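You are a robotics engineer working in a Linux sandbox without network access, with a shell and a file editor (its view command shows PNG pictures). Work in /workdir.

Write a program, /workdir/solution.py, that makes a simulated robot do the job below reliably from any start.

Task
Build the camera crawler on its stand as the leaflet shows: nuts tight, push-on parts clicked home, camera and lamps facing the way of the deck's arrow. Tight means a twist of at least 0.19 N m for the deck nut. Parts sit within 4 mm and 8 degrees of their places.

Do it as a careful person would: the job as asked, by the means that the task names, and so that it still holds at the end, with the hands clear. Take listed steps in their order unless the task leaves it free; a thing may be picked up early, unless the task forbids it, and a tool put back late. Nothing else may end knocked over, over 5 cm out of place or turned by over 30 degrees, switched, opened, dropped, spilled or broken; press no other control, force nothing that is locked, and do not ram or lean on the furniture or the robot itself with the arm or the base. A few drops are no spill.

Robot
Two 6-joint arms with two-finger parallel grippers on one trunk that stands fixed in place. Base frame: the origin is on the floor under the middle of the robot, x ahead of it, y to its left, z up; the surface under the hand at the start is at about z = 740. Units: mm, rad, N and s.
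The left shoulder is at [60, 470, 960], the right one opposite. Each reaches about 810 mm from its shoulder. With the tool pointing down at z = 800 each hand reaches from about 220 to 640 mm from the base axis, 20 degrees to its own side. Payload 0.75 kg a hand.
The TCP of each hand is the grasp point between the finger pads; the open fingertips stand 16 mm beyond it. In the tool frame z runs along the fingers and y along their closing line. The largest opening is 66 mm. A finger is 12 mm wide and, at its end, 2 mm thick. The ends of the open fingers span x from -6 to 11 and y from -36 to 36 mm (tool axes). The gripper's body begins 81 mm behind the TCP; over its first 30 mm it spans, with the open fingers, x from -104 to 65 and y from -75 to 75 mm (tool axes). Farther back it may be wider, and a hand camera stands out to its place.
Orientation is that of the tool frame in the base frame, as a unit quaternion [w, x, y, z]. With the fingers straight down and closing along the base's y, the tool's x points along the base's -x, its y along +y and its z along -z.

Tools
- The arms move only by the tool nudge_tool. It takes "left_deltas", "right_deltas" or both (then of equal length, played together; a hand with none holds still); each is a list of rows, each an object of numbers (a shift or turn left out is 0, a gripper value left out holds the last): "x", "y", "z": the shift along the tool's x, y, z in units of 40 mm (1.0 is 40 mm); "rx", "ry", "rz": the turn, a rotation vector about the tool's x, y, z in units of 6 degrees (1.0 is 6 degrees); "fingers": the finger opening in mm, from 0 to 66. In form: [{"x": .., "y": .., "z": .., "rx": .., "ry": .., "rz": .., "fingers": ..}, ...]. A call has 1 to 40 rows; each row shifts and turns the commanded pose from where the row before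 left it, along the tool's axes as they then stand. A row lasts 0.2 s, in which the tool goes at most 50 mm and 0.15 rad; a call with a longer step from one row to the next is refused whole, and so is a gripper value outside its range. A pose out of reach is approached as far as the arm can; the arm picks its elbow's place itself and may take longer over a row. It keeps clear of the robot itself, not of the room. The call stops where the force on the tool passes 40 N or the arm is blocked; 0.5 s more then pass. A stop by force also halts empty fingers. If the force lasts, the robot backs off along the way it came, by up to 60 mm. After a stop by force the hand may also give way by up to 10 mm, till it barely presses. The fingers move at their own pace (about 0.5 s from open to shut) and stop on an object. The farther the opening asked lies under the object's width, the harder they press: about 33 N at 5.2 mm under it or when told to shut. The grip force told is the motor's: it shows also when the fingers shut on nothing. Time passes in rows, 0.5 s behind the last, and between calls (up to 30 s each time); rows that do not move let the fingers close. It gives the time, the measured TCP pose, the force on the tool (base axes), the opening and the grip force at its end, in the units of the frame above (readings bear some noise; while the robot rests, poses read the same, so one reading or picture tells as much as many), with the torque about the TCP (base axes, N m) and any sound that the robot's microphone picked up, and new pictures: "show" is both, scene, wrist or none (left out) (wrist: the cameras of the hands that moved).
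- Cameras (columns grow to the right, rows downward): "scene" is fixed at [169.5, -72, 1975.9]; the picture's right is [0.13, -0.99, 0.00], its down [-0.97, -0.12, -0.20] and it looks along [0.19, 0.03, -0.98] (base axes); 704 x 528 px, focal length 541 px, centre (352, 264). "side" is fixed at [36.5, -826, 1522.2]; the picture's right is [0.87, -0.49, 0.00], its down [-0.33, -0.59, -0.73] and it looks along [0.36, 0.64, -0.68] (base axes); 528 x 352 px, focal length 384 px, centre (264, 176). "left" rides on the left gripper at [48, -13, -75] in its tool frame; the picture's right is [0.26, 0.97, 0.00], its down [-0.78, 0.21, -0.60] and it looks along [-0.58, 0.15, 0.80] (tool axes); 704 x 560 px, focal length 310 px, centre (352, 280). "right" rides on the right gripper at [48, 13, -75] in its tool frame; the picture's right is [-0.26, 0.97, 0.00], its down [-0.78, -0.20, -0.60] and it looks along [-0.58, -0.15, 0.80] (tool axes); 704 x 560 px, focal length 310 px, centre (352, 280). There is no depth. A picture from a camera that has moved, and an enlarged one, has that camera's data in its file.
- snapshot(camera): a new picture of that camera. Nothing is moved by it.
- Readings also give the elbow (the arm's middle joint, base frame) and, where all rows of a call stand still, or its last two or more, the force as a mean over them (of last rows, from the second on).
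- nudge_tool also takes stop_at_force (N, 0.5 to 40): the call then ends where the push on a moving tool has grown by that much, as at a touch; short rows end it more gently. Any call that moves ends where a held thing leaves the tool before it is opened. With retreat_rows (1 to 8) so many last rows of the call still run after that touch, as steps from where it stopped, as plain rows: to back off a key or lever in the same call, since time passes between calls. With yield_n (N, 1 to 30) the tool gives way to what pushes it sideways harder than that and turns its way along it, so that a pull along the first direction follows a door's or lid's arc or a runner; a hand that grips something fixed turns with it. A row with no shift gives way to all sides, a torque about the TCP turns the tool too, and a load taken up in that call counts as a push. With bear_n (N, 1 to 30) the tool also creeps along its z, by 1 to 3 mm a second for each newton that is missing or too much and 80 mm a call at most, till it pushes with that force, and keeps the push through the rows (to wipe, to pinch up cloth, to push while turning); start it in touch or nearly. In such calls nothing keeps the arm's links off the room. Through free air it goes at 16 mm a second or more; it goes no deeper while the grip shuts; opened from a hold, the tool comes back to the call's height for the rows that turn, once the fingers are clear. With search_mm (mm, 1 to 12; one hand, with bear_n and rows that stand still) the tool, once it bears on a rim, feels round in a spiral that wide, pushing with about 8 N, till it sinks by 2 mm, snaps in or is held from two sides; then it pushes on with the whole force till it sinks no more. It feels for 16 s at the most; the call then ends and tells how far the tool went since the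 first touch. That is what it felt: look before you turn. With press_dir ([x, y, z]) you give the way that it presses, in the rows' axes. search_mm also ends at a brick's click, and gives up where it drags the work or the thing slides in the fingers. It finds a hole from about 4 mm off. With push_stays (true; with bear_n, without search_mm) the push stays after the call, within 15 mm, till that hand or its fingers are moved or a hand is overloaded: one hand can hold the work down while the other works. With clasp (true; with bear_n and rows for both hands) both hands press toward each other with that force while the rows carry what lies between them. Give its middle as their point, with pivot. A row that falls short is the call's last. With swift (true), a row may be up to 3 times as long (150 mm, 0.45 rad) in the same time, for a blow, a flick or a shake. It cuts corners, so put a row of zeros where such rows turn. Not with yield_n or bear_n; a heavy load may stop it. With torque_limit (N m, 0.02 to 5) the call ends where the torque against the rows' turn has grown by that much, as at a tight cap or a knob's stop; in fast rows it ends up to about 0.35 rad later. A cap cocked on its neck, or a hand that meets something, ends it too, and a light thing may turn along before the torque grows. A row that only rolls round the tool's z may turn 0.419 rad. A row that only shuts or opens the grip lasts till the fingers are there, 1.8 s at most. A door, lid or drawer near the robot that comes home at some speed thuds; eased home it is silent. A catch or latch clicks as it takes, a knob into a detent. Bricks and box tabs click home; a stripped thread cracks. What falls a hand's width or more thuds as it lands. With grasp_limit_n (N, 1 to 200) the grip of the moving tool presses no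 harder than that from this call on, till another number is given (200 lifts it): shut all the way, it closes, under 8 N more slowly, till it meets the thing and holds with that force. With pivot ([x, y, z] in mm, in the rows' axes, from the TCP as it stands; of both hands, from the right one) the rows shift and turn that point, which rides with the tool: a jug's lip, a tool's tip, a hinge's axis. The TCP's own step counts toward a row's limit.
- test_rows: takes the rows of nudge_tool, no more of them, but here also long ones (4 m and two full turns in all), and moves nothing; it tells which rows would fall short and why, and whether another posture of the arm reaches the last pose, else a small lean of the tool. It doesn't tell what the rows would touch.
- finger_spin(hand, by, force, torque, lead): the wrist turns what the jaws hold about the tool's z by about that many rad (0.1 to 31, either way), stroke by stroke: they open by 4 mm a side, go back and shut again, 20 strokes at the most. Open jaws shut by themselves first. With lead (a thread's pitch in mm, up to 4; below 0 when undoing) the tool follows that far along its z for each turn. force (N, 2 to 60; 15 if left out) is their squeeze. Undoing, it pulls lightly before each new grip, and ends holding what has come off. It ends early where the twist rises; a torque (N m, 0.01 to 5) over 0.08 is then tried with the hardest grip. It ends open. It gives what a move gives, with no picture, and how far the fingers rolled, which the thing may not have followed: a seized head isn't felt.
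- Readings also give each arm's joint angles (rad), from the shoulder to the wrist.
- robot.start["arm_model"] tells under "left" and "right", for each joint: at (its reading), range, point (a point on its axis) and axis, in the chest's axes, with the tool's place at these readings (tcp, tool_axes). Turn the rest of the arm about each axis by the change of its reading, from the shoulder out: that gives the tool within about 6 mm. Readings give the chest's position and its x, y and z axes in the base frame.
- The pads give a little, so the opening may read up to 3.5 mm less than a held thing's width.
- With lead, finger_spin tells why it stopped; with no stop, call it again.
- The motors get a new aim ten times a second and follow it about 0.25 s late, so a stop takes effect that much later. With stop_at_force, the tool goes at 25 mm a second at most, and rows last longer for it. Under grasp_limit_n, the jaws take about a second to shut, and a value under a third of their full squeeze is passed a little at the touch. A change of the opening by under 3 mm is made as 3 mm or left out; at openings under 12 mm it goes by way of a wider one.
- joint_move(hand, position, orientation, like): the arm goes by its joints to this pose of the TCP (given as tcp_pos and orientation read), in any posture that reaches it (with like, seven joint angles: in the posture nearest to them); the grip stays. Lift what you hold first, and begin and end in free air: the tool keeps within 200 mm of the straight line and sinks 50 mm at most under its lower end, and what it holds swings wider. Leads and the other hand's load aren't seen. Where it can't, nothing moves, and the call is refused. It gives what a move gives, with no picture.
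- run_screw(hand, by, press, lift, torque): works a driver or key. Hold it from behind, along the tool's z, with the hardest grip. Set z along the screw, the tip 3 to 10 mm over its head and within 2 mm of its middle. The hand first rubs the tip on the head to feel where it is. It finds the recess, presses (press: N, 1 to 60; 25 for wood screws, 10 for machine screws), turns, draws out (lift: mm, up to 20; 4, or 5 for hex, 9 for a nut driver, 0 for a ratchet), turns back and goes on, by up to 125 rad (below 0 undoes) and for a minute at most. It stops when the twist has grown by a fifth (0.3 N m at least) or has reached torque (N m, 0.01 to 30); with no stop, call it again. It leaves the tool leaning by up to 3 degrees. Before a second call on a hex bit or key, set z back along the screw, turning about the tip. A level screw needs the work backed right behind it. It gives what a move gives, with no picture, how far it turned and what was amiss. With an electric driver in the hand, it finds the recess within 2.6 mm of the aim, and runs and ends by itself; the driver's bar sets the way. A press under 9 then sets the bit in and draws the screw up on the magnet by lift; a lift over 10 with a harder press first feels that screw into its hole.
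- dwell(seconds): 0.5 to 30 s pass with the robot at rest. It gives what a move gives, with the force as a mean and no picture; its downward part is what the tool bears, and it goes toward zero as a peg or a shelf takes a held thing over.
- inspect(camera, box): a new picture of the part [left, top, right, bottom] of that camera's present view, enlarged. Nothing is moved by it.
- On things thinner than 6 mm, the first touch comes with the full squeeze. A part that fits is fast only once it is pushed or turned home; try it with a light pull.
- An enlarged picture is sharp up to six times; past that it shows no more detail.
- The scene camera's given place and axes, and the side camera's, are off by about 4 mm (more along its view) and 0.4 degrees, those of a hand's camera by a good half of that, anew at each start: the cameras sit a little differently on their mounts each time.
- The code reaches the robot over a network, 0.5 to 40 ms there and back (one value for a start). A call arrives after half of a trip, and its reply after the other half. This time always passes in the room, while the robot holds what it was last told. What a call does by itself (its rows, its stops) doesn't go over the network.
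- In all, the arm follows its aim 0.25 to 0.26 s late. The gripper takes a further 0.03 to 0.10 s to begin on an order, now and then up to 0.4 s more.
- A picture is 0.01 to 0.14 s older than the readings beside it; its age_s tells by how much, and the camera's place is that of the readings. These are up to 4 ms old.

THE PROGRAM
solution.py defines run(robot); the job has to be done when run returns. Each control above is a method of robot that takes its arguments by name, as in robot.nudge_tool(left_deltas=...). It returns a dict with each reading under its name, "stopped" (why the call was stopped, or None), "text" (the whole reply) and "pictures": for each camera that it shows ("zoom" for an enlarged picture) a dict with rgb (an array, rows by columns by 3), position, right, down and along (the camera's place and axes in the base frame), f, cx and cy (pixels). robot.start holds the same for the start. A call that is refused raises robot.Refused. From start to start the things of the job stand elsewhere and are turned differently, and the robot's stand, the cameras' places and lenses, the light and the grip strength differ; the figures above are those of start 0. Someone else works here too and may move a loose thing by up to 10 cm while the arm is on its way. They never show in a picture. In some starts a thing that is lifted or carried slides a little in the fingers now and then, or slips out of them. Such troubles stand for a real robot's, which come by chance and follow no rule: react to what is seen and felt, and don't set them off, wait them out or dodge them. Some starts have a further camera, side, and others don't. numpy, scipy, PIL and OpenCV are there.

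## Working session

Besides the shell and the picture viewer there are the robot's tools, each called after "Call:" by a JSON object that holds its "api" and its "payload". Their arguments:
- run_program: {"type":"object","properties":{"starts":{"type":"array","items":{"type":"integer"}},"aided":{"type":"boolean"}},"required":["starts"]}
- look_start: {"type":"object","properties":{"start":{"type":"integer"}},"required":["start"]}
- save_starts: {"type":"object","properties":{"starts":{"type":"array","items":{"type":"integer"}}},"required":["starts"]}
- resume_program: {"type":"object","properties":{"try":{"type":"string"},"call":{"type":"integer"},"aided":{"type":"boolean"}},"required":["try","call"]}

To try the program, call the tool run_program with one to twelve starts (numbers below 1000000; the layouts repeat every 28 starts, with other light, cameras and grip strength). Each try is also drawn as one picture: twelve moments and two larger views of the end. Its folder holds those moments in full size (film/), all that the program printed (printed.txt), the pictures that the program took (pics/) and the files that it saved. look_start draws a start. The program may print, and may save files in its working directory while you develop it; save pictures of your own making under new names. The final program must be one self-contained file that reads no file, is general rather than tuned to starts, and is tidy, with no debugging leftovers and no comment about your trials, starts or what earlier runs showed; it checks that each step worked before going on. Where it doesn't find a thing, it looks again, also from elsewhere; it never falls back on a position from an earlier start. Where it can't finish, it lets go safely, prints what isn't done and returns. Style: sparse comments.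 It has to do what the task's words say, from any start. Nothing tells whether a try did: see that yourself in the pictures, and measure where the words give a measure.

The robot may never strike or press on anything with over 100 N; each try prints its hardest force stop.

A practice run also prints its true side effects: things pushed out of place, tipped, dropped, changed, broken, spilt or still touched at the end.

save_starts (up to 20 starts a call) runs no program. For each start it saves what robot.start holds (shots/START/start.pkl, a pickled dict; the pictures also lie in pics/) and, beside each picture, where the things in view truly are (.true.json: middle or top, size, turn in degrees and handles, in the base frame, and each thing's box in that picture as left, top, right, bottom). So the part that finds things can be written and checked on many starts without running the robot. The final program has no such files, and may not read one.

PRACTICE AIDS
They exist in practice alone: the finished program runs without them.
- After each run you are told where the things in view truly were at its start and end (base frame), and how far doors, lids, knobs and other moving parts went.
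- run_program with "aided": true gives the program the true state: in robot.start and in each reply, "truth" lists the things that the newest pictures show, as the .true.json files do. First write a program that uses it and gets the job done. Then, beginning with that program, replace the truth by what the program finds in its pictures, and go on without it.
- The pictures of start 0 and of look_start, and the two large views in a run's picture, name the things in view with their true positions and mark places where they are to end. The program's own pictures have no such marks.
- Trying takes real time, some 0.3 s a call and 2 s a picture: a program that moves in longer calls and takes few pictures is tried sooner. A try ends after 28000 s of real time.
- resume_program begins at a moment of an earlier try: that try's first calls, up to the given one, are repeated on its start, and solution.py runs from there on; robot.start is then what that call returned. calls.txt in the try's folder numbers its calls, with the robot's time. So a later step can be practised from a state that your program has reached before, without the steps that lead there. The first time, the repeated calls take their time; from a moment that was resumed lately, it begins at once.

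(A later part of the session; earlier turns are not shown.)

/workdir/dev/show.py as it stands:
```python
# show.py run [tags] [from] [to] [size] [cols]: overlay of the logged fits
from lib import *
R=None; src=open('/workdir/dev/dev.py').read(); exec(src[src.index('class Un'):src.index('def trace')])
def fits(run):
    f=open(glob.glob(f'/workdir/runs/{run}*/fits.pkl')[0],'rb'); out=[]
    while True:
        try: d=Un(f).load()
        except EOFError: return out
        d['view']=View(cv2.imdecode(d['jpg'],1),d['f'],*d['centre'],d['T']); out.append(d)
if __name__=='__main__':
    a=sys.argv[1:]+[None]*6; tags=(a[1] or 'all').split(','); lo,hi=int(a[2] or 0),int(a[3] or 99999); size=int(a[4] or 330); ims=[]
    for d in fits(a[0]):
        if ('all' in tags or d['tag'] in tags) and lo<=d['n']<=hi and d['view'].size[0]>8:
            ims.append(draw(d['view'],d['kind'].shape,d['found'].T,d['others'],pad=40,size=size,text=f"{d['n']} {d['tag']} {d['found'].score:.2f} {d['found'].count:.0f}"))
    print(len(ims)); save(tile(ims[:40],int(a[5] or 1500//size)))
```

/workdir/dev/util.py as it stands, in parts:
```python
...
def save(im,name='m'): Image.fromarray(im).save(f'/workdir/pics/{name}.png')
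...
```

```bash
cd /workdir; grep -v anchor runs/033*/log.txt | cut -c1-230 | head -40
```

```text
[586] stroke 0 [-1.73  0.64  0.  ] [3.12 2.18 0.29] -0.10 [('deck', 397.0, -34.0, 168.0, 0, [830.0, 852.0]), ('nut', 347.0, -23.0, -167.0, 0, [839.0, 864.0])]
[595] stroke 1 [-1.93  0.28  0.  ] [0.21 0.51 0.61] -0.18 [('deck', 397.0, -34.0, 168.0, 0, [830.0, 852.0]), ('nut', 347.0, -22.0, -118.0, 0, [838.0, 863.0])]
[605] stroke 2 [-1.78  0.45  0.  ] [0.61 0.79 0.5 ] -0.10 [('deck', 397.0, -34.0, 168.0, 0, [830.0, 852.0]), ('nut', 347.0, -22.0, -73.0, 0, [837.0, 862.0])]
[615] stroke 3 [-2.08  0.11  0.  ] [1.01 1.19 0.69] -0.15 [('deck', 396.0, -34.0, 168.0, 0, [830.0, 852.0]), ('nut', 347.0, -22.0, -29.0, 0, [836.0, 862.0])]
[624] stroke 4 [-2.14  0.59  0.  ] [0.29 0.3  0.49] -0.08 [('deck', 396.0, -34.0, 168.0, 0, [830.0, 852.0]), ('nut', 347.0, -22.0, 18.0, 0, [836.0, 861.0])]
[635] stroke 5 [-2.35  0.46  0.  ] [0.3  0.4  0.58] -0.12 [('deck', 396.0, -34.0, 168.0, 0, [830.0, 852.0]), ('nut', 347.0, -22.0, 62.0, 0, [835.0, 860.0])]
[676] twist 32 2.23 -0.22 22.10 [('deck', 396.0, -34.0, 168.0, 0, [830.0, 852.0]), ('nut', 347.0, -22.0, 133.0, 0, [834.0, 859.0])]
[678] twist 33 2.39 -0.30 22.10 [('deck', 396.0, -34.0, 168.0, 0, [830.0, 852.0]), ('nut', 347.0, -22.0, 124.0, 0, [834.0, 859.0])]
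[680] twist 34 2.53 -0.43 22.10 [('deck', 396.0, -34.0, 167.0, 0, [830.0, 852.0]), ('nut', 347.0, -22.0, 116.0, 0, [834.0, 859.0])]
[682] twist 35 2.68 -0.51 22.40 [('deck', 396.0, -34.0, 167.0, 0, [830.0, 852.0]), ('nut', 347.0, -22.0, 109.0, 0, [834.0, 859.0])]
[682] 0.14 0.12 0.12 0.14 0.15 0.13 0.12 0.16 0.16 0.13 0.13 0.15 0.16 0.14 0.16 0.15 0.13 0.13 0.15 0.14 0.10 0.13 0.15 0.12 0.19 0.12 0.14 0.15 0.15 0.15 0.18 0.18 0.22 0.30 0.43 0.51
[691] twist 0 -2.57 -0.38 23.70 [('deck', 396.0, -34.0, 167.0, 0, [830.0, 852.0]), ('nut', 347.0, -21.0, 108.0, 0, [834.0, 859.0])]
[693] twist 1 -2.42 -0.34 23.80 [('deck', 396.0, -34.0, 167.0, 0, [830.0, 852.0]), ('nut', 347.0, -21.0, 108.0, 0, [834.0, 859.0])]
[697] twist 4 -1.98 -0.58 22.40 [('deck', 396.0, -34.0, 167.0, 0, [830.0, 852.0]), ('nut', 347.0, -21.0, 106.0, 0, [834.0, 859.0])]
[699] twist 5 -1.83 -0.58 22.60 [('deck', 396.0, -34.0, 167.0, 0, [830.0, 852.0]), ('nut', 347.0, -21.0, 100.0, 0, [834.0, 859.0])]
[701] twist 6 -1.67 -0.51 23.40 [('deck', 396.0, -34.0, 167.0, 0, [830.0, 852.0]), ('nut', 347.0, -21.0, 100.0, 0, [834.0, 859.0])]
[703] twist 7 -1.51 -0.26 23.10 [('deck', 396.0, -34.0, 168.0, 0, [830.0, 852.0]), ('nut', 346.0, -22.0, 100.0, 0, [834.0, 859.0])]
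[706] twist 9 -1.22 -0.33 21.60 [('deck', 396.0, -34.0, 167.0, 0, [830.0, 852.0]), ('nut', 347.0, -21.0, 100.0, 0, [834.0, 859.0])]
[708] twist 10 -1.06 -0.21 20.80 [('deck', 396.0, -33.0, 167.0, 0, [830.0, 852.0]), ('nut', 347.0, -21.0, 99.0, 0, [834.0, 859.0])]
[711] TEXT nudge_tool stopped in row 2 (right hand): the held thing left the tool CMD=MEAS
[714] twist 15 -0.32 -0.23 0.00 [('deck', 398.0, -25.0, 168.0, 9, [826.0, 864.0]), ('nut', 349.0, -12.0, 100.0, 9, [835.0, 865.0])]
[716] twist 16 -0.17 -0.22 0.00 [('deck', 398.0, -24.0, 168.0, 10, [826.0, 865.0]), ('nut', 349.0, -11.0, 100.0, 10, [835.0, 866.0])]
[720] twist 19 0.28 -0.21 0.00 [('deck', 399.0, -21.0, 168.0, 13, [824.0, 868.0])]
[733] twist 31 2.08 -0.26 0.00 [('deck', 400.0, -23.0, 167.0, 11, [825.0, 866.0])]
[735] twist 32 2.23 -0.21 0.00 [('deck', 400.0, -22.0, 167.0, 12, [825.0, 867.0])]
[738] twist 34 2.54 -0.23 0.00 [('deck', 400.0, -22.0, 167.0, 13, [825.0, 867.0])]
[740] twist 35 2.68 -0.25 0.00 [('deck', 400.0, -22.0, 167.0, 13, [825.0, 867.0])]
[740] 0.38 0.34 0.15 0.09 0.58 0.58 0.51 0.26 0.13 0.33 0.21 -0.03 0.14 -0.03 0.14 0.23 0.22 0.18 0.17 0.21 0.16 0.15 0.13 0.10 0.10 0.09 0.17 0.14 0.13 0.13 0.14 0.26 0.21 0.18 0.23 0.25
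```

```bash
cd /workdir/dev
python3 show.py 031 held,base 728 872 480 3; awk '/^\[(7[2-7][0-9])\]/' ../runs/031_start12/log.txt | grep -E "say|TEXT|fit" | cut -c1-150
```

```text
25
[724] fit held lamp 0.55 57 [ 0.2  0.3 -1.2 -0.3 -1.1 -0.1] at [ 316.3 -322.7  820.6] [ 0. -1.]
[726] fit base deck 0.35 9 [ 5.5  2.8  0.1 -0.   0.  -0.3] at [404.8 -30.3 826.8] 
[731] fit held lamp 0.60 58 [ 0.2  0.1 -0.1  0.1  0.2 -0. ] at [314.2 -42.  849. ] [ 0. -1.]
[732] fit base deck 0.04 8 [ 0.6 -0.5  0.  -0.  -0.   0. ] at [399.9 -33.7 826.7] 
[736] say hover lamp [ 1.8 -0.2 12.  -0.5 -0.   0.1] F [ 2.6  1.6 -2.5] w 26.80 t 1521
[737] say down 7 lamp [ 1.   0.5  9.8  0.2  0.  -0.2] F [-1.5 -0.4  0.6] w 26.80 t 1523
[738] TEXT nudge_tool the right tool went since the first touch: [1.9, 0.5, -1.8]
[738] say felt lamp [ 4.8  5.2  8.1  2.  -0.7 -2. ] F [ 1.  -2.4 10.1] w 26.80 t 1540
[739] say down 3 lamp [ 2.7  3.9  8.1  0.8 -0.8  0.6] F [4.3 4.5 4.1] w 26.80 t 1542
[740] fit held lamp 0.59 53 [ 0.2 -0.  -1.  -0.2  3.1  0. ] at [317.3 -38.5 841.6] [ 0. -1.]
[740] say seen lamp [ 2.5  3.1  8.7 -2.1  0.1  0.7] F [4.3 4.5 4.1] w 26.80 t 1542
[744] fit held lamp 0.61 57 [ 0.1  0.1 -0.3 -0.2  1.   0.1] at [314.5 -41.3 850.1] [ 0. -1.]
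[745] fit base deck 0.08 6 [-0.4  0.3  0.  -0.  -0.   0. ] at [399.  -32.9 826.7] 
[749] say hover lamp [-0.2 -0.4 12.7 -0.2  0.  -0.1] F [-0.8 -0.3  0.5] w 26.80 t 1553
[750] say down 7 lamp [ 1.   1.7  9.6  0.6 -0.1 -0.3] F [-0.8 -0.3  0.9] w 26.80 t 1554
[751] say down 4 lamp [ 1.5  2.8  9.2  1.  -0.2 -0.3] F [0.8 0.9 3. ] w 26.80 t 1555
[752] TEXT nudge_tool the right tool went since the first touch: [0.4, -1.0, -1.3]
[752] say felt lamp [ 4.   3.2  8.   1.9 -1.  -0.3] F [-2.4 -4.8  9.2] w 26.80 t 1573
[753] say down 3 lamp [ 5.2  3.7  7.6  1.1  0.1 -2.1] F [0.8 1.9 3.5] w 26.80 t 1574
[754] fit held lamp 0.53 48 [ 1.6  0.2 -4.4  0.2  9.3  0.3] at [318.7 -41.7 842.5] [ 0. -1.]
[754] say seen lamp [ 3.7 -0.4  9.3 -7.8  2.6 -2.4] F [0.8 1.9 3.5] w 26.80 t 1574
[759] fit held lamp 0.49 49 [-0.   0.   0.   0.  -0.1  0. ] at [314.6 -41.5 850.9] [ 0. -1.]
[760] fit base deck 0.02 12 [-0.1  0.4  0.  -0.   0.  -0.1] at [399.3 -32.8 826.7] 
[764] say hover lamp [ 0.5  0.3 12.6  0.1 -0.2 -0.1] F [ 1.9  1.8 -0.4] w 26.80 t 1587
[765] say down 7 lamp [ 1.7  1.6 10.4  1.  -0.5 -0.3] F [0.1 0.  1.6] w 26.80 t 1588
[766] TEXT nudge_tool the right tool went since the first touch: [-5.8, 10.9, -9.8] | stopped in row 5 (right hand): it sank and bears again, or is he
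[766] say felt lamp [-3.3 14.7  0.8  3.1 -1.1 -0.3] F [-2.  -2.8  2.7] w 26.80 t 1602
[767] fit held lamp 0.47 39 [-0.1 -0.2  0.3  0.2  1.4 -0.1] at [311.9 -26.3 833.9] [ 0. -1.]
[767] say seen lamp [-3.1 15.   0.7  1.7 -0.9 -0.4] F [-2.  -2.8  2.7] w 26.80 t 1602
[768] say pushed 8 lamp [-3.1 14.2  0.6  1.7 -0.9  0.2] F [0.3 2.9 2.7] w 26.80 t 1604
[769] say pushed 14 lamp [-3.4 12.8 -0.2  1.5 -1.   0.9] F [1.6 6.  6. ] w 26.80 t 1605
[770] say pushed 20 lamp [-3.7 11.6 -0.4  1.2 -1.2  1.8] F [ 1.5  5.8 12.4] w 26.80 t 1606
[776] say anchor [ 1.2 -0.5 -0.8 -0.3  0.  -0.3] [ -6.  -3. -13. -15.  -4.  17.]
[778] fit seated lamp 0.00 0 [-2.7  2.5  2.1 -1.2 -1.5 -0.2] at [311.9 -38.9 835.3] [0. 0.]
```

View /workdir/pics/m.png

```text
read_image /workdir/pics/m.png failed: ret.returncode=1, ret.stderr=b'convert: the picture is 1440x4320 pixels; each side may be at most 4096\n'
```

```bash
cd /workdir/dev; python3 show.py 031 held,base 731 741 480 3; cp ../pics/m.png ../pics/m2.png;  python3 show.py 031 held,base 818 843 480 3; python3 -c "
from PIL import Image
a=Image.open('../pics/m2.png');b=Image.open('../pics/m.png');print(a.size,b.size)
c=Image.new('RGB',(1440,a.size[1]+min(b.size[1],960)));c.paste(a,(0,0));c.paste(b,(0,a.size[1]));c.save('../pics/m.png')"
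```

```text
3
5
(1440, 480) (1254, 960)
```

View /workdir/pics/m.png

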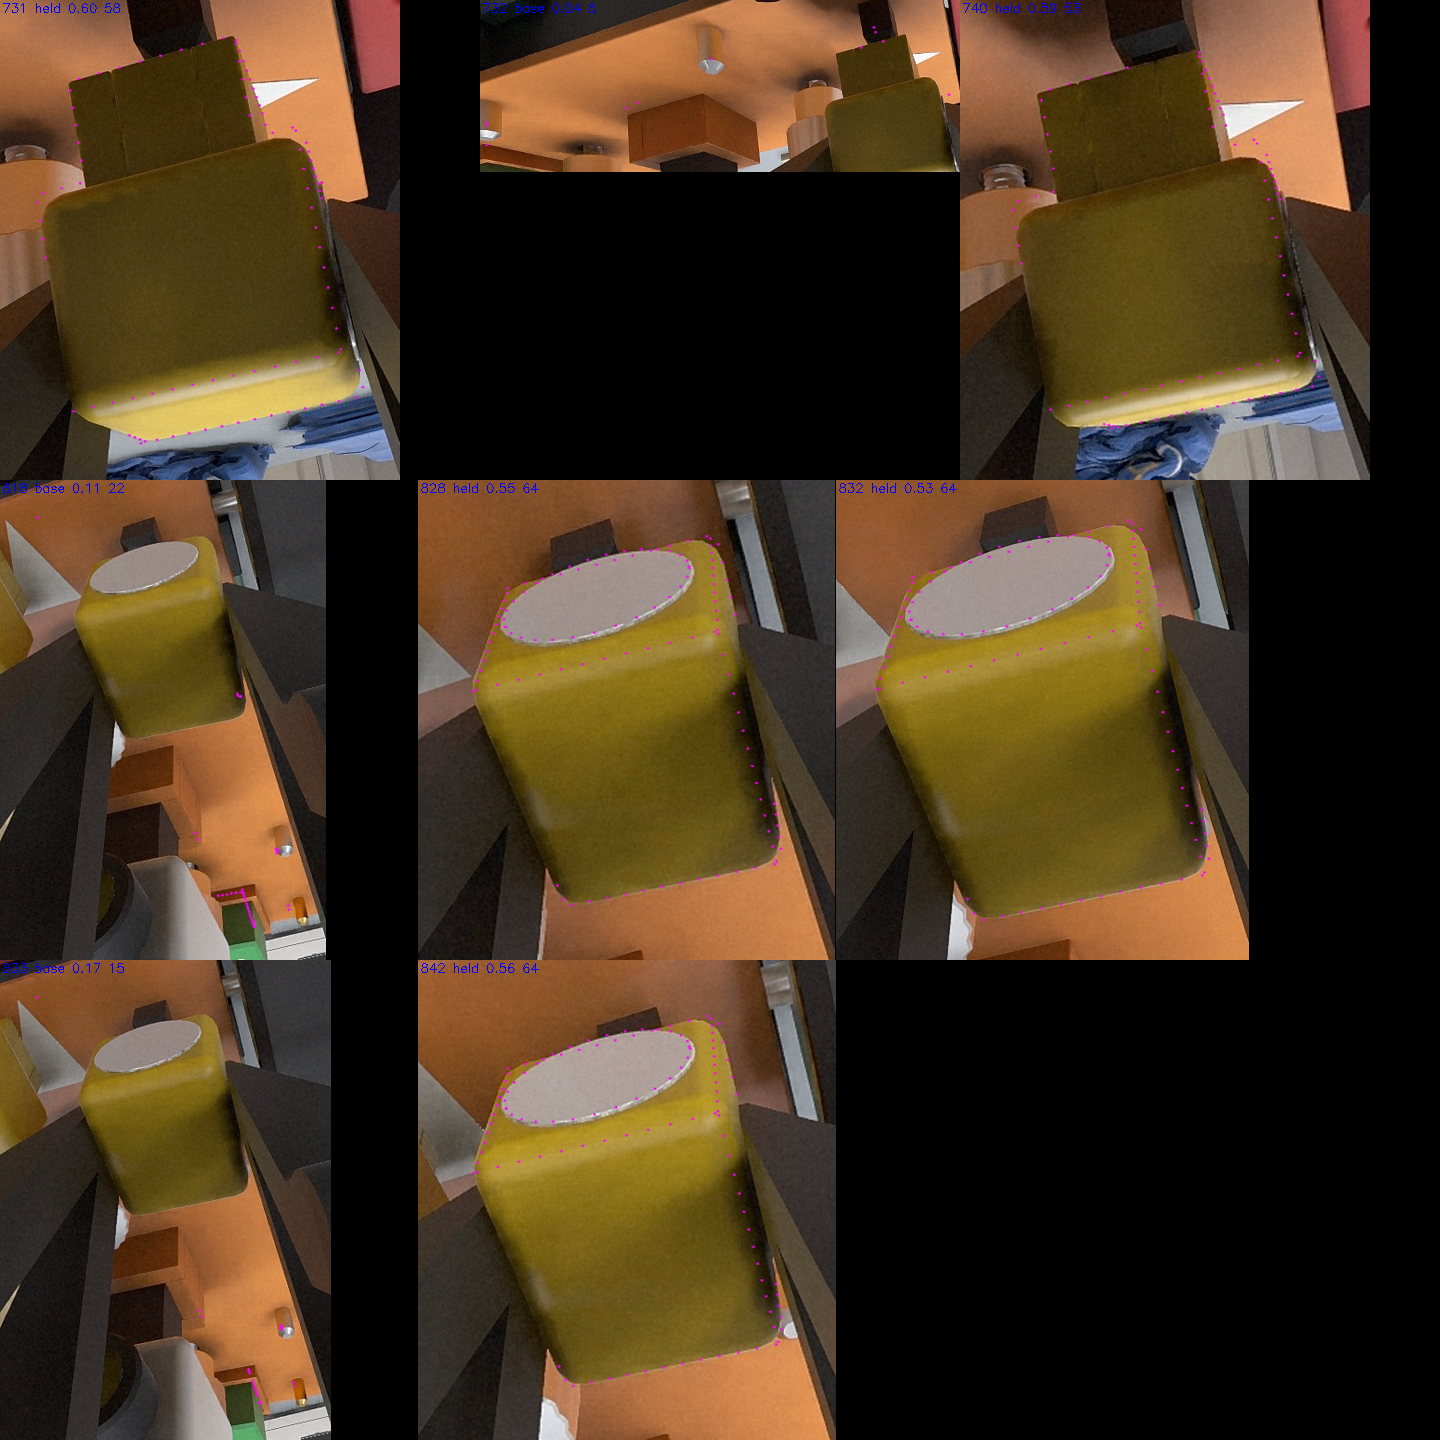

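```bash
cd /workdir/dev; cat p1_geom.py p2_vision.py; cat lib.py
```

```text
import itertools
from collections import namedtuple
from functools import cached_property, lru_cache

import cv2
import numpy as np
from scipy.optimize import least_squares
from scipy.spatial import ConvexHull, cKDTree
from scipy.spatial.transform import Rotation

EX, EY, EZ = np.eye(3)
DEG = np.pi / 180
TABLE = 740.0


# ---------------------------------------------------------------- frames

def unit(v):
    v = np.asarray(v, float)
    return v / (np.linalg.norm(v, axis=-1, keepdims=True) + 1e-12)


def norm(v):
    return float(np.linalg.norm(v))


def rot(vector):
    return cv2.Rodrigues(np.asarray(vector, float))[0]


def rotvec(R):
    return Rotation.from_matrix(R[:3, :3]).as_rotvec()


def frame(p=(0, 0, 0), R=None):
    T = np.eye(4)
    T[:3, 3] = p
    if R is not None:
        T[:3, :3] = R
    return T


def shift(x=0.0, y=0.0, z=0.0):
    return frame((x, y, z))


def turn(axis, degrees):
    return frame(R=rot(np.asarray(axis) * degrees * DEG))


def inv(T):
    return frame(-T[:3, :3].T @ T[:3, 3], T[:3, :3].T)


def apply(T, points):
    return np.asarray(points, float) @ T[:3, :3].T + T[:3, 3]


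def moved(T, step):
    """T shifted by step[:3] and turned by step[3:] about its own origin, in the outer axes."""
    return frame(T[:3, 3] + step[:3], rot(step[3:]) @ T[:3, :3])


def gap(A, B):
    """The step that takes A to B."""
    return np.r_[B[:3, 3] - A[:3, 3], rotvec(B[:3, :3] @ A[:3, :3].T)]


def angle(a, b):
    return float(np.degrees(np.arccos(np.clip(unit(a) @ unit(b), -1, 1))))


def align(a, b):
    """The least turn that takes direction a to b."""
    return rot(unit(np.cross(a, b)) * angle(a, b) * DEG)


def heading(T):
    return float(np.degrees(np.arctan2(T[1, 0] - T[0, 1], T[0, 0] + T[1, 1])))


def skew(v):
    return np.array([[0, -v[2], v[1]], [v[2], 0, -v[0]], [-v[1], v[0], 0.0]])


# ---------------------------------------------------------------- solids

Solid = namedtuple("Solid", "planes corners paint axis radius rounding")


def hull(points, paint, rounding=0.0):
    points = np.asarray(points, float)
    faces = ConvexHull(points).equations
    planes = faces[np.unique(faces.round(5) + 0.0, axis=0, return_index=True)[1]]
    return Solid(planes, points, paint, None, 0.0, rounding)


def box(xs, ys, zs, paint, rounding=0.0):
    return hull(list(itertools.product(xs, ys, zs)), paint, rounding)


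def rod(a, b, radius, paint, rims=True):
    a, b = np.array(a, float), np.array(b, float)
    w = unit(b - a)
    u = unit(np.cross(w, EZ if abs(w[2]) < 0.9 else EX))
    corners = [c + radius * (i * u + j * np.cross(w, u)) for c in (a, b) for i in (-1, 1) for j in (-1, 1)]
    planes = np.array([np.r_[-w, w @ a], np.r_[w, -w @ b]])
    return Solid(planes, np.array(corners), paint, (a, b), radius, 0.0 if rims else 1.0)


def peg(x, y, zs, radius, paint):
    return rod((x, y, zs[0]), (x, y, zs[1]), radius, paint)


def walls(x, y, inner, thick, zs, paint):
    (a, b), t = inner, thick
    return [box((x + s * a, x + s * (a + t)), (y - b - t, y + b + t), zs, paint) for s in (-1, 1)] + \
           [box((x - a, x + a), (y + s * b, y + s * (b + t)), zs, paint) for s in (-1, 1)]


def solid_edges(s, pitch):
    """Rows of point, tangent, two face normals, rounding and radius along the solid's edges."""
    def along(a, b, n1, n2, rounding, radius):
        t = (np.arange(n := max(2, round(norm(b - a) / pitch)))[:, None] + 0.5) / n
        return np.c_[a + t * (b - a), np.tile(np.r_[unit(b - a), n1, n2, rounding, radius], (n, 1))]

    rows = []
    if s.axis is None:
        on = np.abs(s.corners @ s.planes[:, :3].T + s.planes[:, 3]) < 1e-4
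        for i, j in itertools.combinations(range(len(s.corners)), 2):
            faces = np.flatnonzero(on[i] & on[j])
            if len(faces) == 2 and norm(s.corners[i] - s.corners[j]) > 1:
                rows.append(along(s.corners[i], s.corners[j], *s.planes[faces, :3], s.rounding, 0))
        return np.vstack(rows)
    a, b = s.axis
    w = unit(b - a)
    if norm(b - a) > 1:
        rows += [along(a, b, w, w, 0, side * s.radius) for side in (-1, 1)]
    if not s.rounding:
        n = max(12, round(2 * np.pi * s.radius / pitch))
        u, t = unit(s.corners[2] - s.corners[0]), np.arange(n)[:, None] * 2 * np.pi / n
        out = np.cos(t) * u + np.sin(t) * np.cross(w, u)
        for c, cap in ((a, -w), (b, w)):
            rows.append(np.c_[c + s.radius * out, np.cross(w, out), out, np.tile(np.r_[cap, 0, 0], (n, 1))])
    return np.vstack(rows)


class Shape:
    """A union of convex solids, with sample points along its edges."""

    def __init__(self, solids, pitch=2.0):
        self.solids = solids
        self.planes = np.zeros((len(solids), max(len(s.planes) for s in solids), 4))
        self.planes[:, :, 3] = -1e6
        for i, s in enumerate(solids):
            self.planes[i, :len(s.planes)] = s.planes
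        self.lo = np.array([s.corners.min(0) for s in solids])
        self.hi = np.array([s.corners.max(0) for s in solids])
        pick = np.array(list(itertools.product((0, 1), repeat=3)), bool)
        self.corners = np.where(pick, self.hi[:, None], self.lo[:, None])
        self.middle = (self.lo.min(0) + self.hi.max(0)) / 2
        self.reach = norm(self.hi.max(0) - self.middle)
        self.radius = np.array([s.radius for s in solids])
        self.base = np.array([s.axis[0] if s.axis else EZ for s in solids])
        self.axis = np.array([unit(s.axis[1] - s.axis[0]) if s.axis else EZ for s in solids])
        self.paint = np.array([s.paint for s in solids])
        edges = np.vstack([solid_edges(s, pitch) for s in solids])
        both, first, second = (self.distance(edges[:, :3] + 0.02 * (i * edges[:, 6:9] + j * edges[:, 9:12])) > 0
                               for i, j in ((1, 1), (1, -1), (-1, 1)))
        tube = edges[:, 13] != 0
        hollow = ~tube & ~both & (first ^ second)
        edges[hollow & first, 9:12] *= -1
        edges[hollow & second, 6:9] *= -1
        edges[hollow, 12] = 0
        self.edges = edges[tube | hollow | (both & first & second)]
        lines = edges[edges[:, 13] > 0]
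        across = unit(np.cross(lines[:, 3:6], (0.01, 1, 0.01))) * lines[:, 13:]
        diagonals = [np.linspace(a, b, int(norm(b - a) / 6)) for s in solids if s.axis is None
                     for a, b in itertools.combinations(s.corners, 2) if norm(b - a) > 120]
        self.skin = np.vstack([edges[~tube & both, :3], *diagonals] +
                              [lines[:, :3] + s * d for s in (-1, 1) for d in (across, np.cross(across, lines[:, 3:6]))])

    def distance(self, points):
        """A lower bound of each point's distance from the shape; below zero inside."""
        d = (np.einsum("nc,mkc->nmk", points, self.planes[:, :, :3], optimize=True) + self.planes[:, :, 3]).max(2)
        tube = self.radius > 0
        if tube.any():
            off = np.linalg.norm(np.cross(points[:, None] - self.base[tube], self.axis[tube]), axis=2)
            d[:, tube] = np.maximum(d[:, tube], off - self.radius[tube])
        return d.min(1)

    def cast(self, T, rays):
        """Depth, paint and normal where rays (z = 1) from a camera meet the shape, which stands at T before it."""
        depth, paint, normal = np.full(len(rays), np.inf), np.full(len(rays), -1), np.zeros((len(rays), 3))
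        c = apply(T, self.corners)
        uv = c[..., :2] / np.maximum(c[..., 2:], 0.5)
        lo, hi = uv.min(1), uv.max(1)
        near = (rays[:, :1] >= lo[:, 0]) & (rays[:, :1] <= hi[:, 0]) & (rays[:, 1:2] >= lo[:, 1]) & (rays[:, 1:2] <= hi[:, 1])
        i, j = np.nonzero(near & (c[..., 2].max(1) > 1))
        if not len(i):
            return depth, paint, normal
        eye, d = inv(T)[:3, 3], rays[i] @ T[:3, :3]
        slope = np.einsum("nkc,nc->nk", self.planes[j, :, :3], d) + 1e-12
        t = -(self.planes[..., :3] @ eye + self.planes[..., 3])[j] / slope
        enter = np.where(slope < 0, t, -np.inf)
        face = enter.argmax(1)
        t0, t1, n = enter.max(1), np.where(slope > 0, t, np.inf).min(1), self.planes[j, face, :3]
        k = np.flatnonzero(self.radius[j] > 0)
        if len(k):
            w, o = self.axis[j[k]], eye - self.base[j[k]]
            o, e = o - w * (o * w).sum(1)[:, None], d[k] - w * (d[k] * w).sum(1)[:, None]
            a, b = (e * e).sum(1) + 1e-12, (o * e).sum(1)
            disc = b * b - a * ((o * o).sum(1) - self.radius[j[k]] ** 2)
            root = np.sqrt(np.abs(disc))
            first = np.where(disc > 0, (-b - root) / a, 1e9)
            n[k] = np.where((first > t0[k])[:, None], unit(o + first[:, None] * e), n[k])
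            t0[k], t1[k] = np.maximum(t0[k], first), np.minimum(t1[k], (-b + root) / a)
        hit = np.flatnonzero((t0 < t1) & (t0 > 1))
        hit = hit[np.argsort(-t0[hit], kind="stable")]
        depth[i[hit]], paint[i[hit]], normal[i[hit]] = t0[hit], self.paint[j[hit]], n[hit] @ T[:3, :3].T
        return depth, paint, normal


# ---------------------------------------------------------------- pictures

ORANGE, RED, YELLOW, GREEN, MOSS, BLUE, WOOD, SLATE, BLACK, WHITE, METAL, FINGER, ANY = range(13)
COLOURS = np.array([(215, 125, 68), (165, 47, 45), (200, 158, 40), (72, 145, 88), (75, 110, 95), (80, 112, 190),
                    (180, 158, 120), (72, 74, 81), (38, 38, 40), (210, 209, 207), (150, 151, 157), (25, 25, 25),
                    (140, 140, 140)], np.float32)
TABLE_GREY = np.array([150, 155, 162], np.float32)
TOLERANCE = np.array([0.3, 0.36, 0.28, 0.26, 0.2, 0.3, 0.2, 0.22, 0.26, 0.2, 0.4, 0.3, 9], np.float32)
TINT = np.array([[0.707, -0.707, 0], [0.408, 0.408, -0.816]], np.float32).T


def tint(rgb):
    return rgb @ TINT / (rgb.mean(-1, keepdims=True) + 12)


TINTS = tint(COLOURS)


class View:
    """A picture with its camera; T is the camera's pose (x right, y down, z along)."""

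    def __init__(self, rgb, f, cx, cy, T):
        self.rgb, self.f, self.centre, self.T = rgb, f, np.array([cx, cy]), T
        self.size, self.hidden = np.array(rgb.shape[1::-1]), []

    @classmethod
    def of(cls, picture, gains=1.0):
        u, _, vt = np.linalg.svd(np.array([picture[k] for k in ("right", "down", "along")], float).T)
        return cls(picture["rgb"], picture["f"], picture["cx"], picture["cy"], frame(picture["position"], u @ vt)).tinted(gains)

    def tinted(self, gains):
        self.rgb = np.clip(self.rgb * np.float32(gains) + 0.5, 0, 255).astype(np.uint8)
        self.__dict__.pop("smooth", None)
        return self

    @cached_property
    def smooth(self):
        return cv2.GaussianBlur(cv2.cvtColor(self.rgb, cv2.COLOR_RGB2RGBA).astype(np.float32), (0, 0), 0.7)

    def cut(self, point, mm):
        """The part of the view within so many mm of that point."""
        uv, r = self.pixels(point), mm / self.grain(point)
        lo = np.clip(uv - r, 0, self.size - 8).astype(int)
        hi = np.clip(uv + r, lo + 8, self.size).astype(int)
        return View(self.rgb[lo[1]:hi[1], lo[0]:hi[0]], self.f, *(self.centre - lo), self.T)

    def rays(self, uv):
        uv = np.asarray(uv, float)
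        return np.concatenate([(uv - self.centre) / self.f, np.ones_like(uv[..., :1])], -1)

    def render(self, things):
        """The paint that each pixel shows of these (shape, pose) pairs."""
        paints = np.full(self.rgb.shape[:2], ANY)
        depths = np.full(paints.shape, np.inf)
        for shape, T in things:
            uv = self.pixels(apply(T, shape.corners.reshape(-1, 3)))
            (u0, v0), (u1, v1) = (np.clip(a, 0, self.size).astype(int) for a in (uv.min(0), uv.max(0) + 1))
            v, u = np.mgrid[v0:v1, u0:u1].reshape(2, -1)
            depth, paint, _ = shape.cast(inv(self.T) @ T, self.rays(np.c_[u, v] + 0.5))
            k = depth < depths[v, u]
            depths[v[k], u[k]], paints[v[k], u[k]] = depth[k], paint[k]
        return paints

    def shrunk(self, k):
        if k < 1.25:
            return self
        rgb = cv2.resize(self.rgb, None, fx=1 / k, fy=1 / k, interpolation=cv2.INTER_AREA)
        view = View(rgb, self.f / k, *(self.centre / k), self.T)
        view.hidden = self.hidden
        return view

    def pixels(self, points):
        c = apply(inv(self.T), points)
        return self.centre + self.f * c[..., :2] / np.maximum(c[..., 2:], 1)

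    def grain(self, point):
        """Millimetres a pixel at that point."""
        return max(apply(inv(self.T), point)[2], 20) / self.f

    def shows(self, point, margin=0):
        uv = self.pixels(point)
        return ((uv > margin) & (uv < self.size - margin)).all(-1)

    def on_level(self, uv, z):
        d = self.rays(uv) @ self.T[:3, :3].T
        return self.T[:3, 3] + d * (z - self.T[2, 3]) / d[..., 2:]

    def sample(self, uv):
        flat = (uv - 0.5).astype(np.float32).reshape(len(uv), -1, 2)
        out = cv2.remap(self.smooth, flat, None, cv2.INTER_LINEAR, borderMode=cv2.BORDER_REPLICATE)
        return out[..., :3].reshape(*uv.shape[:-1], 3)


def cast(things, eye, rays):
    """Depth, paint and normal of the nearest of (shape, pose) pairs along each ray of a camera at eye."""
    depth, paint, normal = np.full(len(rays), 1e4), np.full(len(rays), ANY), np.tile(eye[2, :3], (len(rays), 1))
    if len(rays):
        lo, hi, back = rays.min(0)[:2], rays.max(0)[:2], inv(eye)
        for shape, T in things:
            T = back @ T
            c = apply(T, shape.middle)
            if c[2] > 1.5 * shape.reach:
                uv = c[:2] / c[2]
                if norm(uv - np.clip(uv, lo, hi)) > shape.reach * (1 + norm(uv)) / (c[2] - shape.reach):
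                    continue
            d, p, n = shape.cast(T, rays)
            k = d < depth
            depth[k], paint[k], normal[k] = d[k], p[k], n[k]
    return depth, paint, normal


Outline = namedtuple("Outline", "points across paints shades weight")


def crests(edges, eye):
    """Where the edge points appear from eye: round edges and tubes show their outermost line."""
    sight = unit(eye - edges[:, :3])
    side = unit(np.cross(edges[:, 3:6], sight))
    n1, n2, rounding, radius = edges[:, 6:9], edges[:, 9:12], edges[:, 12:13], edges[:, 13:]
    facing = 1 * ((n1 * sight).sum(1) > 0) + ((n2 * sight).sum(1) > 0)
    facing[radius[:, 0] != 0] = 1
    out = np.where(radius != 0, side * np.sign(radius), unit(n1 + n2))
    sharp = edges[:, :3] + side * radius
    crest = np.where((facing == 1)[:, None], side * np.sign((side * out).sum(1))[:, None], out)
    return sharp + rounding * (crest - n1 - n2), sharp + 0.06 * out, side, facing, np.abs((edges[:, 3:6] * sight).sum(1))


def outline(view, shape, T, others=(), most=900):
    """The shape's edge points that the view should show, with the paint and brightness on either side."""
    C = inv(view.T) @ T
    points, outside, side, facing, lean = crests(shape.edges, inv(C)[:3, 3])
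    c = apply(C, outside)
    k = np.flatnonzero((facing > 0) & (c[:, 2] > 15) & (lean < 0.97) & view.shows(apply(T, points), 4))
    k = k[np.unique(np.linspace(0, len(k) - 1, min(len(k), 2 * most)).astype(int))] if len(k) else k
    things = [(shape, T), *others]
    k = k[cast(things, view.T, c[k] / c[k, 2:])[0] > c[k, 2] - 0.8]
    across = unit((side[k] @ C[:3, :3].T)[:, :2])
    rays, step = c[k] / c[k, 2:], np.c_[across, np.zeros(len(k))] * 1.3 / view.f
    depth, paints, normals = (a.reshape(2, len(k), *a.shape[1:]) for a in cast(things, view.T, np.r_[rays - step, rays + step]))
    glancing = np.abs((normals * unit(rays)).sum(-1)) < 0.25
    paints = np.where(glancing & (paints == BLUE), ANY, paints)
    crease = (normals[0] * normals[1]).sum(1) < 0.85
    jump = np.abs(depth[0] - depth[1]) > 4 + 8 * c[k, 2] / view.f
    weight = np.where(paints[0] != paints[1], 1.0, np.where(crease, 0.6, 0.3 * jump))
    weight *= np.where((facing[k] == 2) & (shape.edges[k, 12] > 0), 0.4, 1) * (paints != FINGER).all(0)
    weight *= np.sqrt(1 - lean[k] ** 2)
    shades = COLOURS.mean(1)[paints] * (0.68 + 0.32 * normals @ view.T[2, :3])
    keep = weight > 0
    return Outline(points[k][keep], across[keep], paints.T[keep], shades.T[keep], weight[keep])


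def likeness(line, a, b):
    """From 0 to 1: how much the colours a and b, on the two sides of each edge point, look like that edge."""
    la, lb = a.mean(-1), b.mean(-1)
    ta, tb = tint(a), tint(b)
    step = (lb - la) / (0.5 * (la + lb) + 20)
    contrast = np.sqrt(step ** 2 + 2 * ((tb - ta) ** 2).sum(-1))
    score = contrast ** 2 / (contrast ** 2 + 0.1 ** 2)

    def match(t, paint):
        own = TINTS[paint][:, None]
        own = own * np.clip((t * own).sum(-1) / ((own * own).sum(-1) + 1e-6), 0.75, 1)[..., None]
        return np.exp(-0.5 * (((t - own) ** 2).sum(-1) / TOLERANCE[paint][:, None] ** 2) ** 2)

    pa, pb = line.paints.T
    for own, other, t in ((pa, pb, ta), (pb, pa, tb)):
        score *= 0.06 + 0.94 * match(t, own)
        score *= 1 - 0.85 * ((own != other) & (other <= BLUE))[:, None] * match(t, other) * (1 - match(t, own) * (own != ANY)[:, None])
    expected = np.log(line.shades[:, 1] / line.shades[:, 0])
    shiny, vivid = (line.paints == METAL).any(1), (line.paints <= BLUE).any(1) & (pa != pb)
    sure = np.clip((np.abs(expected) - np.where(shiny | vivid, 0.8, 0.2)) * 3, 0, 0.9)
    return score * (1 - sure[:, None] * (step * np.sign(expected)[:, None] < 0)), contrast


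def edge_choices(view, line, T, span):
    """For each edge point the three best edges across it: their offsets in pixels and their likeness."""
    uv = view.pixels(apply(T, line.points))
    t = np.arange(-span - 2, span + 3.0)
    along = line.across[:, ::-1] * (1, -1)
    at = uv[:, None] + t[:, None] * line.across[:, None]
    strip = sum(view.sample(at + s * along[:, None]) for s in (-1.2, 0, 1.2)) / 3
    slope = np.linalg.norm(strip[:, 2:] - strip[:, :-2], axis=2)
    left, mid, right = slope[:, :-2], slope[:, 1:-1], slope[:, 2:]
    score = likeness(line, strip[:, :-4], strip[:, 4:])[0] * ((mid >= left) & (mid > right))
    offset = t[2:-2] + np.clip(0.5 * (left - right) / np.minimum(left - 2 * mid + right, -1e-6), -0.5, 0.5)
    best = np.argsort(-score, axis=1)[:, :3]
    return (uv * line.across).sum(1)[:, None] + np.take_along_axis(offset, best, 1), np.take_along_axis(score, best, 1)


def best_shift(view, line, T, span):
    """The shift in pixels at which the outline fits best, and how well."""
    k = np.unique(np.linspace(0, len(line.weight) - 1, 160).astype(int))
    line = Outline(*(a[k] for a in line))
    steps = np.array([s for s in itertools.product(range(-span, span + 1), repeat=2) if norm(s) <= span + 0.5], float)
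    at = view.pixels(apply(T, line.points))[:, None] + steps
    score = line.weight @ likeness(line, *(view.sample(at + s * line.across[:, None]) for s in (-1.1, 1.1)))[0]
    score /= line.weight.sum()
    best = np.argmax(score * (1 - 0.15 * (steps ** 2).sum(1) / span ** 2))
    return steps[best], float(score[best])


def spread(mm, degrees):
    """Information matrix of a pose known to so many mm and degrees (one value each, or one per axis)."""
    return np.diag(1 / np.r_[np.ones(3) * mm, np.ones(3) * degrees * DEG] ** 2)


Fit = namedtuple("Fit", "T score count info")


def fit(views, shape, T, prior, others=(), spans=(6, 3, 2), start=None):
    """Refine the pose by the shape's edges in the views; prior is the information that T itself carries."""
    guess, T = T, T if start is None else start
    score, count, info = 0.0, 0.0, prior
    for span in spans:
        seen = []
        for view in views:
            line = outline(view, shape, T, others(view) if callable(others) else others)
            if len(line.weight) > 3:
                seen.append((view, line, *edge_choices(view, line, T, span)))
        if not seen:
            return Fit(T, 0.0, 0.0, prior)
        for width in np.geomspace(span * 0.7, max(span * 0.25, 0.6), 4):
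            info, pull, hits, count = prior.copy(), prior @ gap(T, guess), 0.0, 0.0
            for view, line, places, scores in seen:
                world = apply(T, line.points)
                c = apply(inv(view.T), world)
                misses = places - (view.pixels(world) * line.across).sum(1)[:, None]
                odds = scores * np.exp(-0.5 * (misses / width) ** 2)
                pick = odds.argmax(1)[:, None]
                miss, w = np.take_along_axis(misses, pick, 1)[:, 0], odds.max(1) * line.weight
                g = np.c_[line.across, -(line.across * c[:, :2]).sum(1) / c[:, 2]] * view.f / c[:, 2:] @ view.T[:3, :3].T
                J = np.c_[g, np.cross(world - T[:3, 3], g)]
                trust = w / (1 + len(w) / 150) / (width ** 2 + (0.25 / view.grain(T[:3, 3])) ** 2)
                info += J.T @ (J * trust[:, None])
                pull += J.T @ (miss * trust)
                slack = max(1.0, 0.5 / view.grain(T[:3, 3]))
                hits += line.weight @ (scores * np.exp(-0.5 * (misses / slack) ** 2)).max(1)
                count += line.weight.sum()
            T = moved(T, np.linalg.solve(info, pull))
            score = hits / count
    return Fit(T, float(score), float(count), info)


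def seek(view, shape, T, prior, others, mm, turns=(0,), depths=(0,)):
    """Like fit, from a guess that may be so many mm off; turns and depths are further guesses along the line of sight."""
    middle = apply(T, shape.middle)
    view = view.cut(middle, 1.5 * shape.reach + 2 * mm + 10)
    fine, sight = view.grain(middle), unit(middle - view.T[:3, 3])
    rough = view.shrunk(mm / 11 / fine)
    grain, best = rough.grain(middle), Fit(T, 0.0, 0.0, prior)
    for degrees, depth in itertools.product(turns, depths):
        start = frame(middle + sight * depth, rot(sight * degrees * DEG)) @ shift(*-middle) @ T
        line = outline(rough, shape, start, others)
        if len(line.weight) > 7:
            step = best_shift(rough, line, start, int(np.ceil(mm / grain)))[0]
            start = moved(start, np.r_[rough.T[:3, :2] @ step * grain, 0, 0, 0])
            best = max(best, fit([rough], shape, T, prior, others, (4, 3), start), key=lambda f: f.score)
    while best.count and grain > 1.2 * fine:
        grain = max(grain / 2.5, fine)
        best = fit([view.shrunk(grain / fine)], shape, T, prior, others, (5, 3), best.T)
    return best


def white_balance(view):
    """Gains that give the table its usual grey."""
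    x, y = np.mgrid[330:680:5, -450:700:5].reshape(2, -1)
    points = np.c_[x, y, np.full(len(x), TABLE)]
    points = points[view.shows(points, 3)]
    if len(points) < 200:
        return np.ones(3)
    rgb = view.sample(view.pixels(points))
    rgb = rgb[np.linalg.norm(tint(rgb) - tint(TABLE_GREY), axis=1) < 0.17]
    if len(rgb) < 100:
        return np.ones(3)
    level = rgb.mean(1)
    return TABLE_GREY / np.median(rgb[level > 0.6 * np.percentile(level, 85)], axis=0)


def mosaic(whole, tiles):
    """One large view made of enlarged pictures from the same camera."""
    k = tiles[0].f / whole.f
    rgb = cv2.resize(whole.rgb, None, fx=k, fy=k, interpolation=cv2.INTER_LINEAR)
    for tile in tiles:
        a = tiles[0].f / tile.f
        M = np.c_[np.eye(2) * a, k * whole.centre - 0.5 - a * (tile.centre - 0.5)]
        where = cv2.warpAffine(np.full(tile.rgb.shape[:2], 255, np.uint8), M, rgb.shape[1::-1]) == 255
        part = cv2.warpAffine(tile.rgb, M, rgb.shape[1::-1], flags=cv2.INTER_CUBIC, borderMode=cv2.BORDER_REPLICATE)[where]
        rgb[where] = np.clip(part * (rgb[where].mean(0) / part.mean(0)), 0, 255)
    return View(rgb, whole.f * k, *(whole.centre * k), whole.T)
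from util import *
import time,pickle,sys
def trace(*a): pass
def use(*ps):
    for p in ps: f=glob.glob(f'/workdir/dev/p{p}_*.py')[0]; exec(compile(open(f).read(),f,'exec'),globals())
use(*sorted(os.path.basename(f)[1] for f in glob.glob('/workdir/dev/p[1-9]_*.py')))
NAME={'work stand':STAND,'crawler chassis':CHASSIS,'crawler deck':DECK,'drive wheel unit':WHEEL,'battery pack':BATTERY,'crawler bumper':BUMPER,'radio receiver':RECEIVER,'mast camera':CAMERA,'deck nut':NUT,'roll bar':BAR}
def scene(s):
    d=sorted(glob.glob(f'/workdir/runs/*_start{s}/truth.json'))[0][:-11]; w=load(d+'/pics/002_scene.png'); g=white_balance(View.of(w))
    tiles=[View.of(load(f)) for f in sorted(glob.glob(d+'/pics/*zoom.png'))]
    return mosaic(View.of(w,g),[t for t in tiles if abs(t.f/tiles[0].f-1)<.01]),json.load(open(d+'/truth.json'))
def pic(v): return dict(rgb=v.rgb,f=v.f,cx=v.centre[0],cy=v.centre[1],position=v.T[:3,3],right=v.T[:3,0],down=v.T[:3,1],along=v.T[:3,2])
def draw(view,shape,T,others=(),pad=14,size=300,text=None):
    line=outline(view,shape,T,others,3000); uv=view.pixels(apply(T,line.points))
    if not len(uv): return np.zeros((10,10,3),np.uint8)
    lo=np.maximum(uv.min(0)-pad,0).astype(int); hi=np.minimum(uv.max(0)+pad,view.size).astype(int); k=size/max(hi-lo)
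    im=cv2.resize(view.rgb[lo[1]:hi[1],lo[0]:hi[0]],None,fx=k,fy=k,interpolation=cv2.INTER_CUBIC)
    im=(255*(np.arange(256)/255)**0.8).astype(np.uint8)[im]
    for p in (uv-lo)*k-0.5: cv2.circle(im,tuple((p*16).astype(int)),10,(255,0,255),-1,cv2.LINE_AA,4)
    if text: cv2.putText(im,text,(2,12),0,.42,(0,0,255),1)
    return im
class A:
    def __init__(s,side): s.side=side; s.offsets=np.zeros(6)
def found(s):
    th=[Thing(KINDS[k],T) for k,T in pickle.load(open(f'/tmp/found{s}.pkl','rb'))]
    d=sorted(glob.glob(f'/workdir/runs/*_start{s}/truth.json'))[0][:-11]; eye=np.array(json.load(open(d+'/pics/002_scene.json'))['position'])
    ter=Terrain([t for t in th if t.kind in FIXTURES])
    for t in th:
        if t.kind not in FIXTURES:
            T=settled(t.kind,t.T,ter,eye); t.flat=T is not None
            if t.flat: t.T=T
    return th
```

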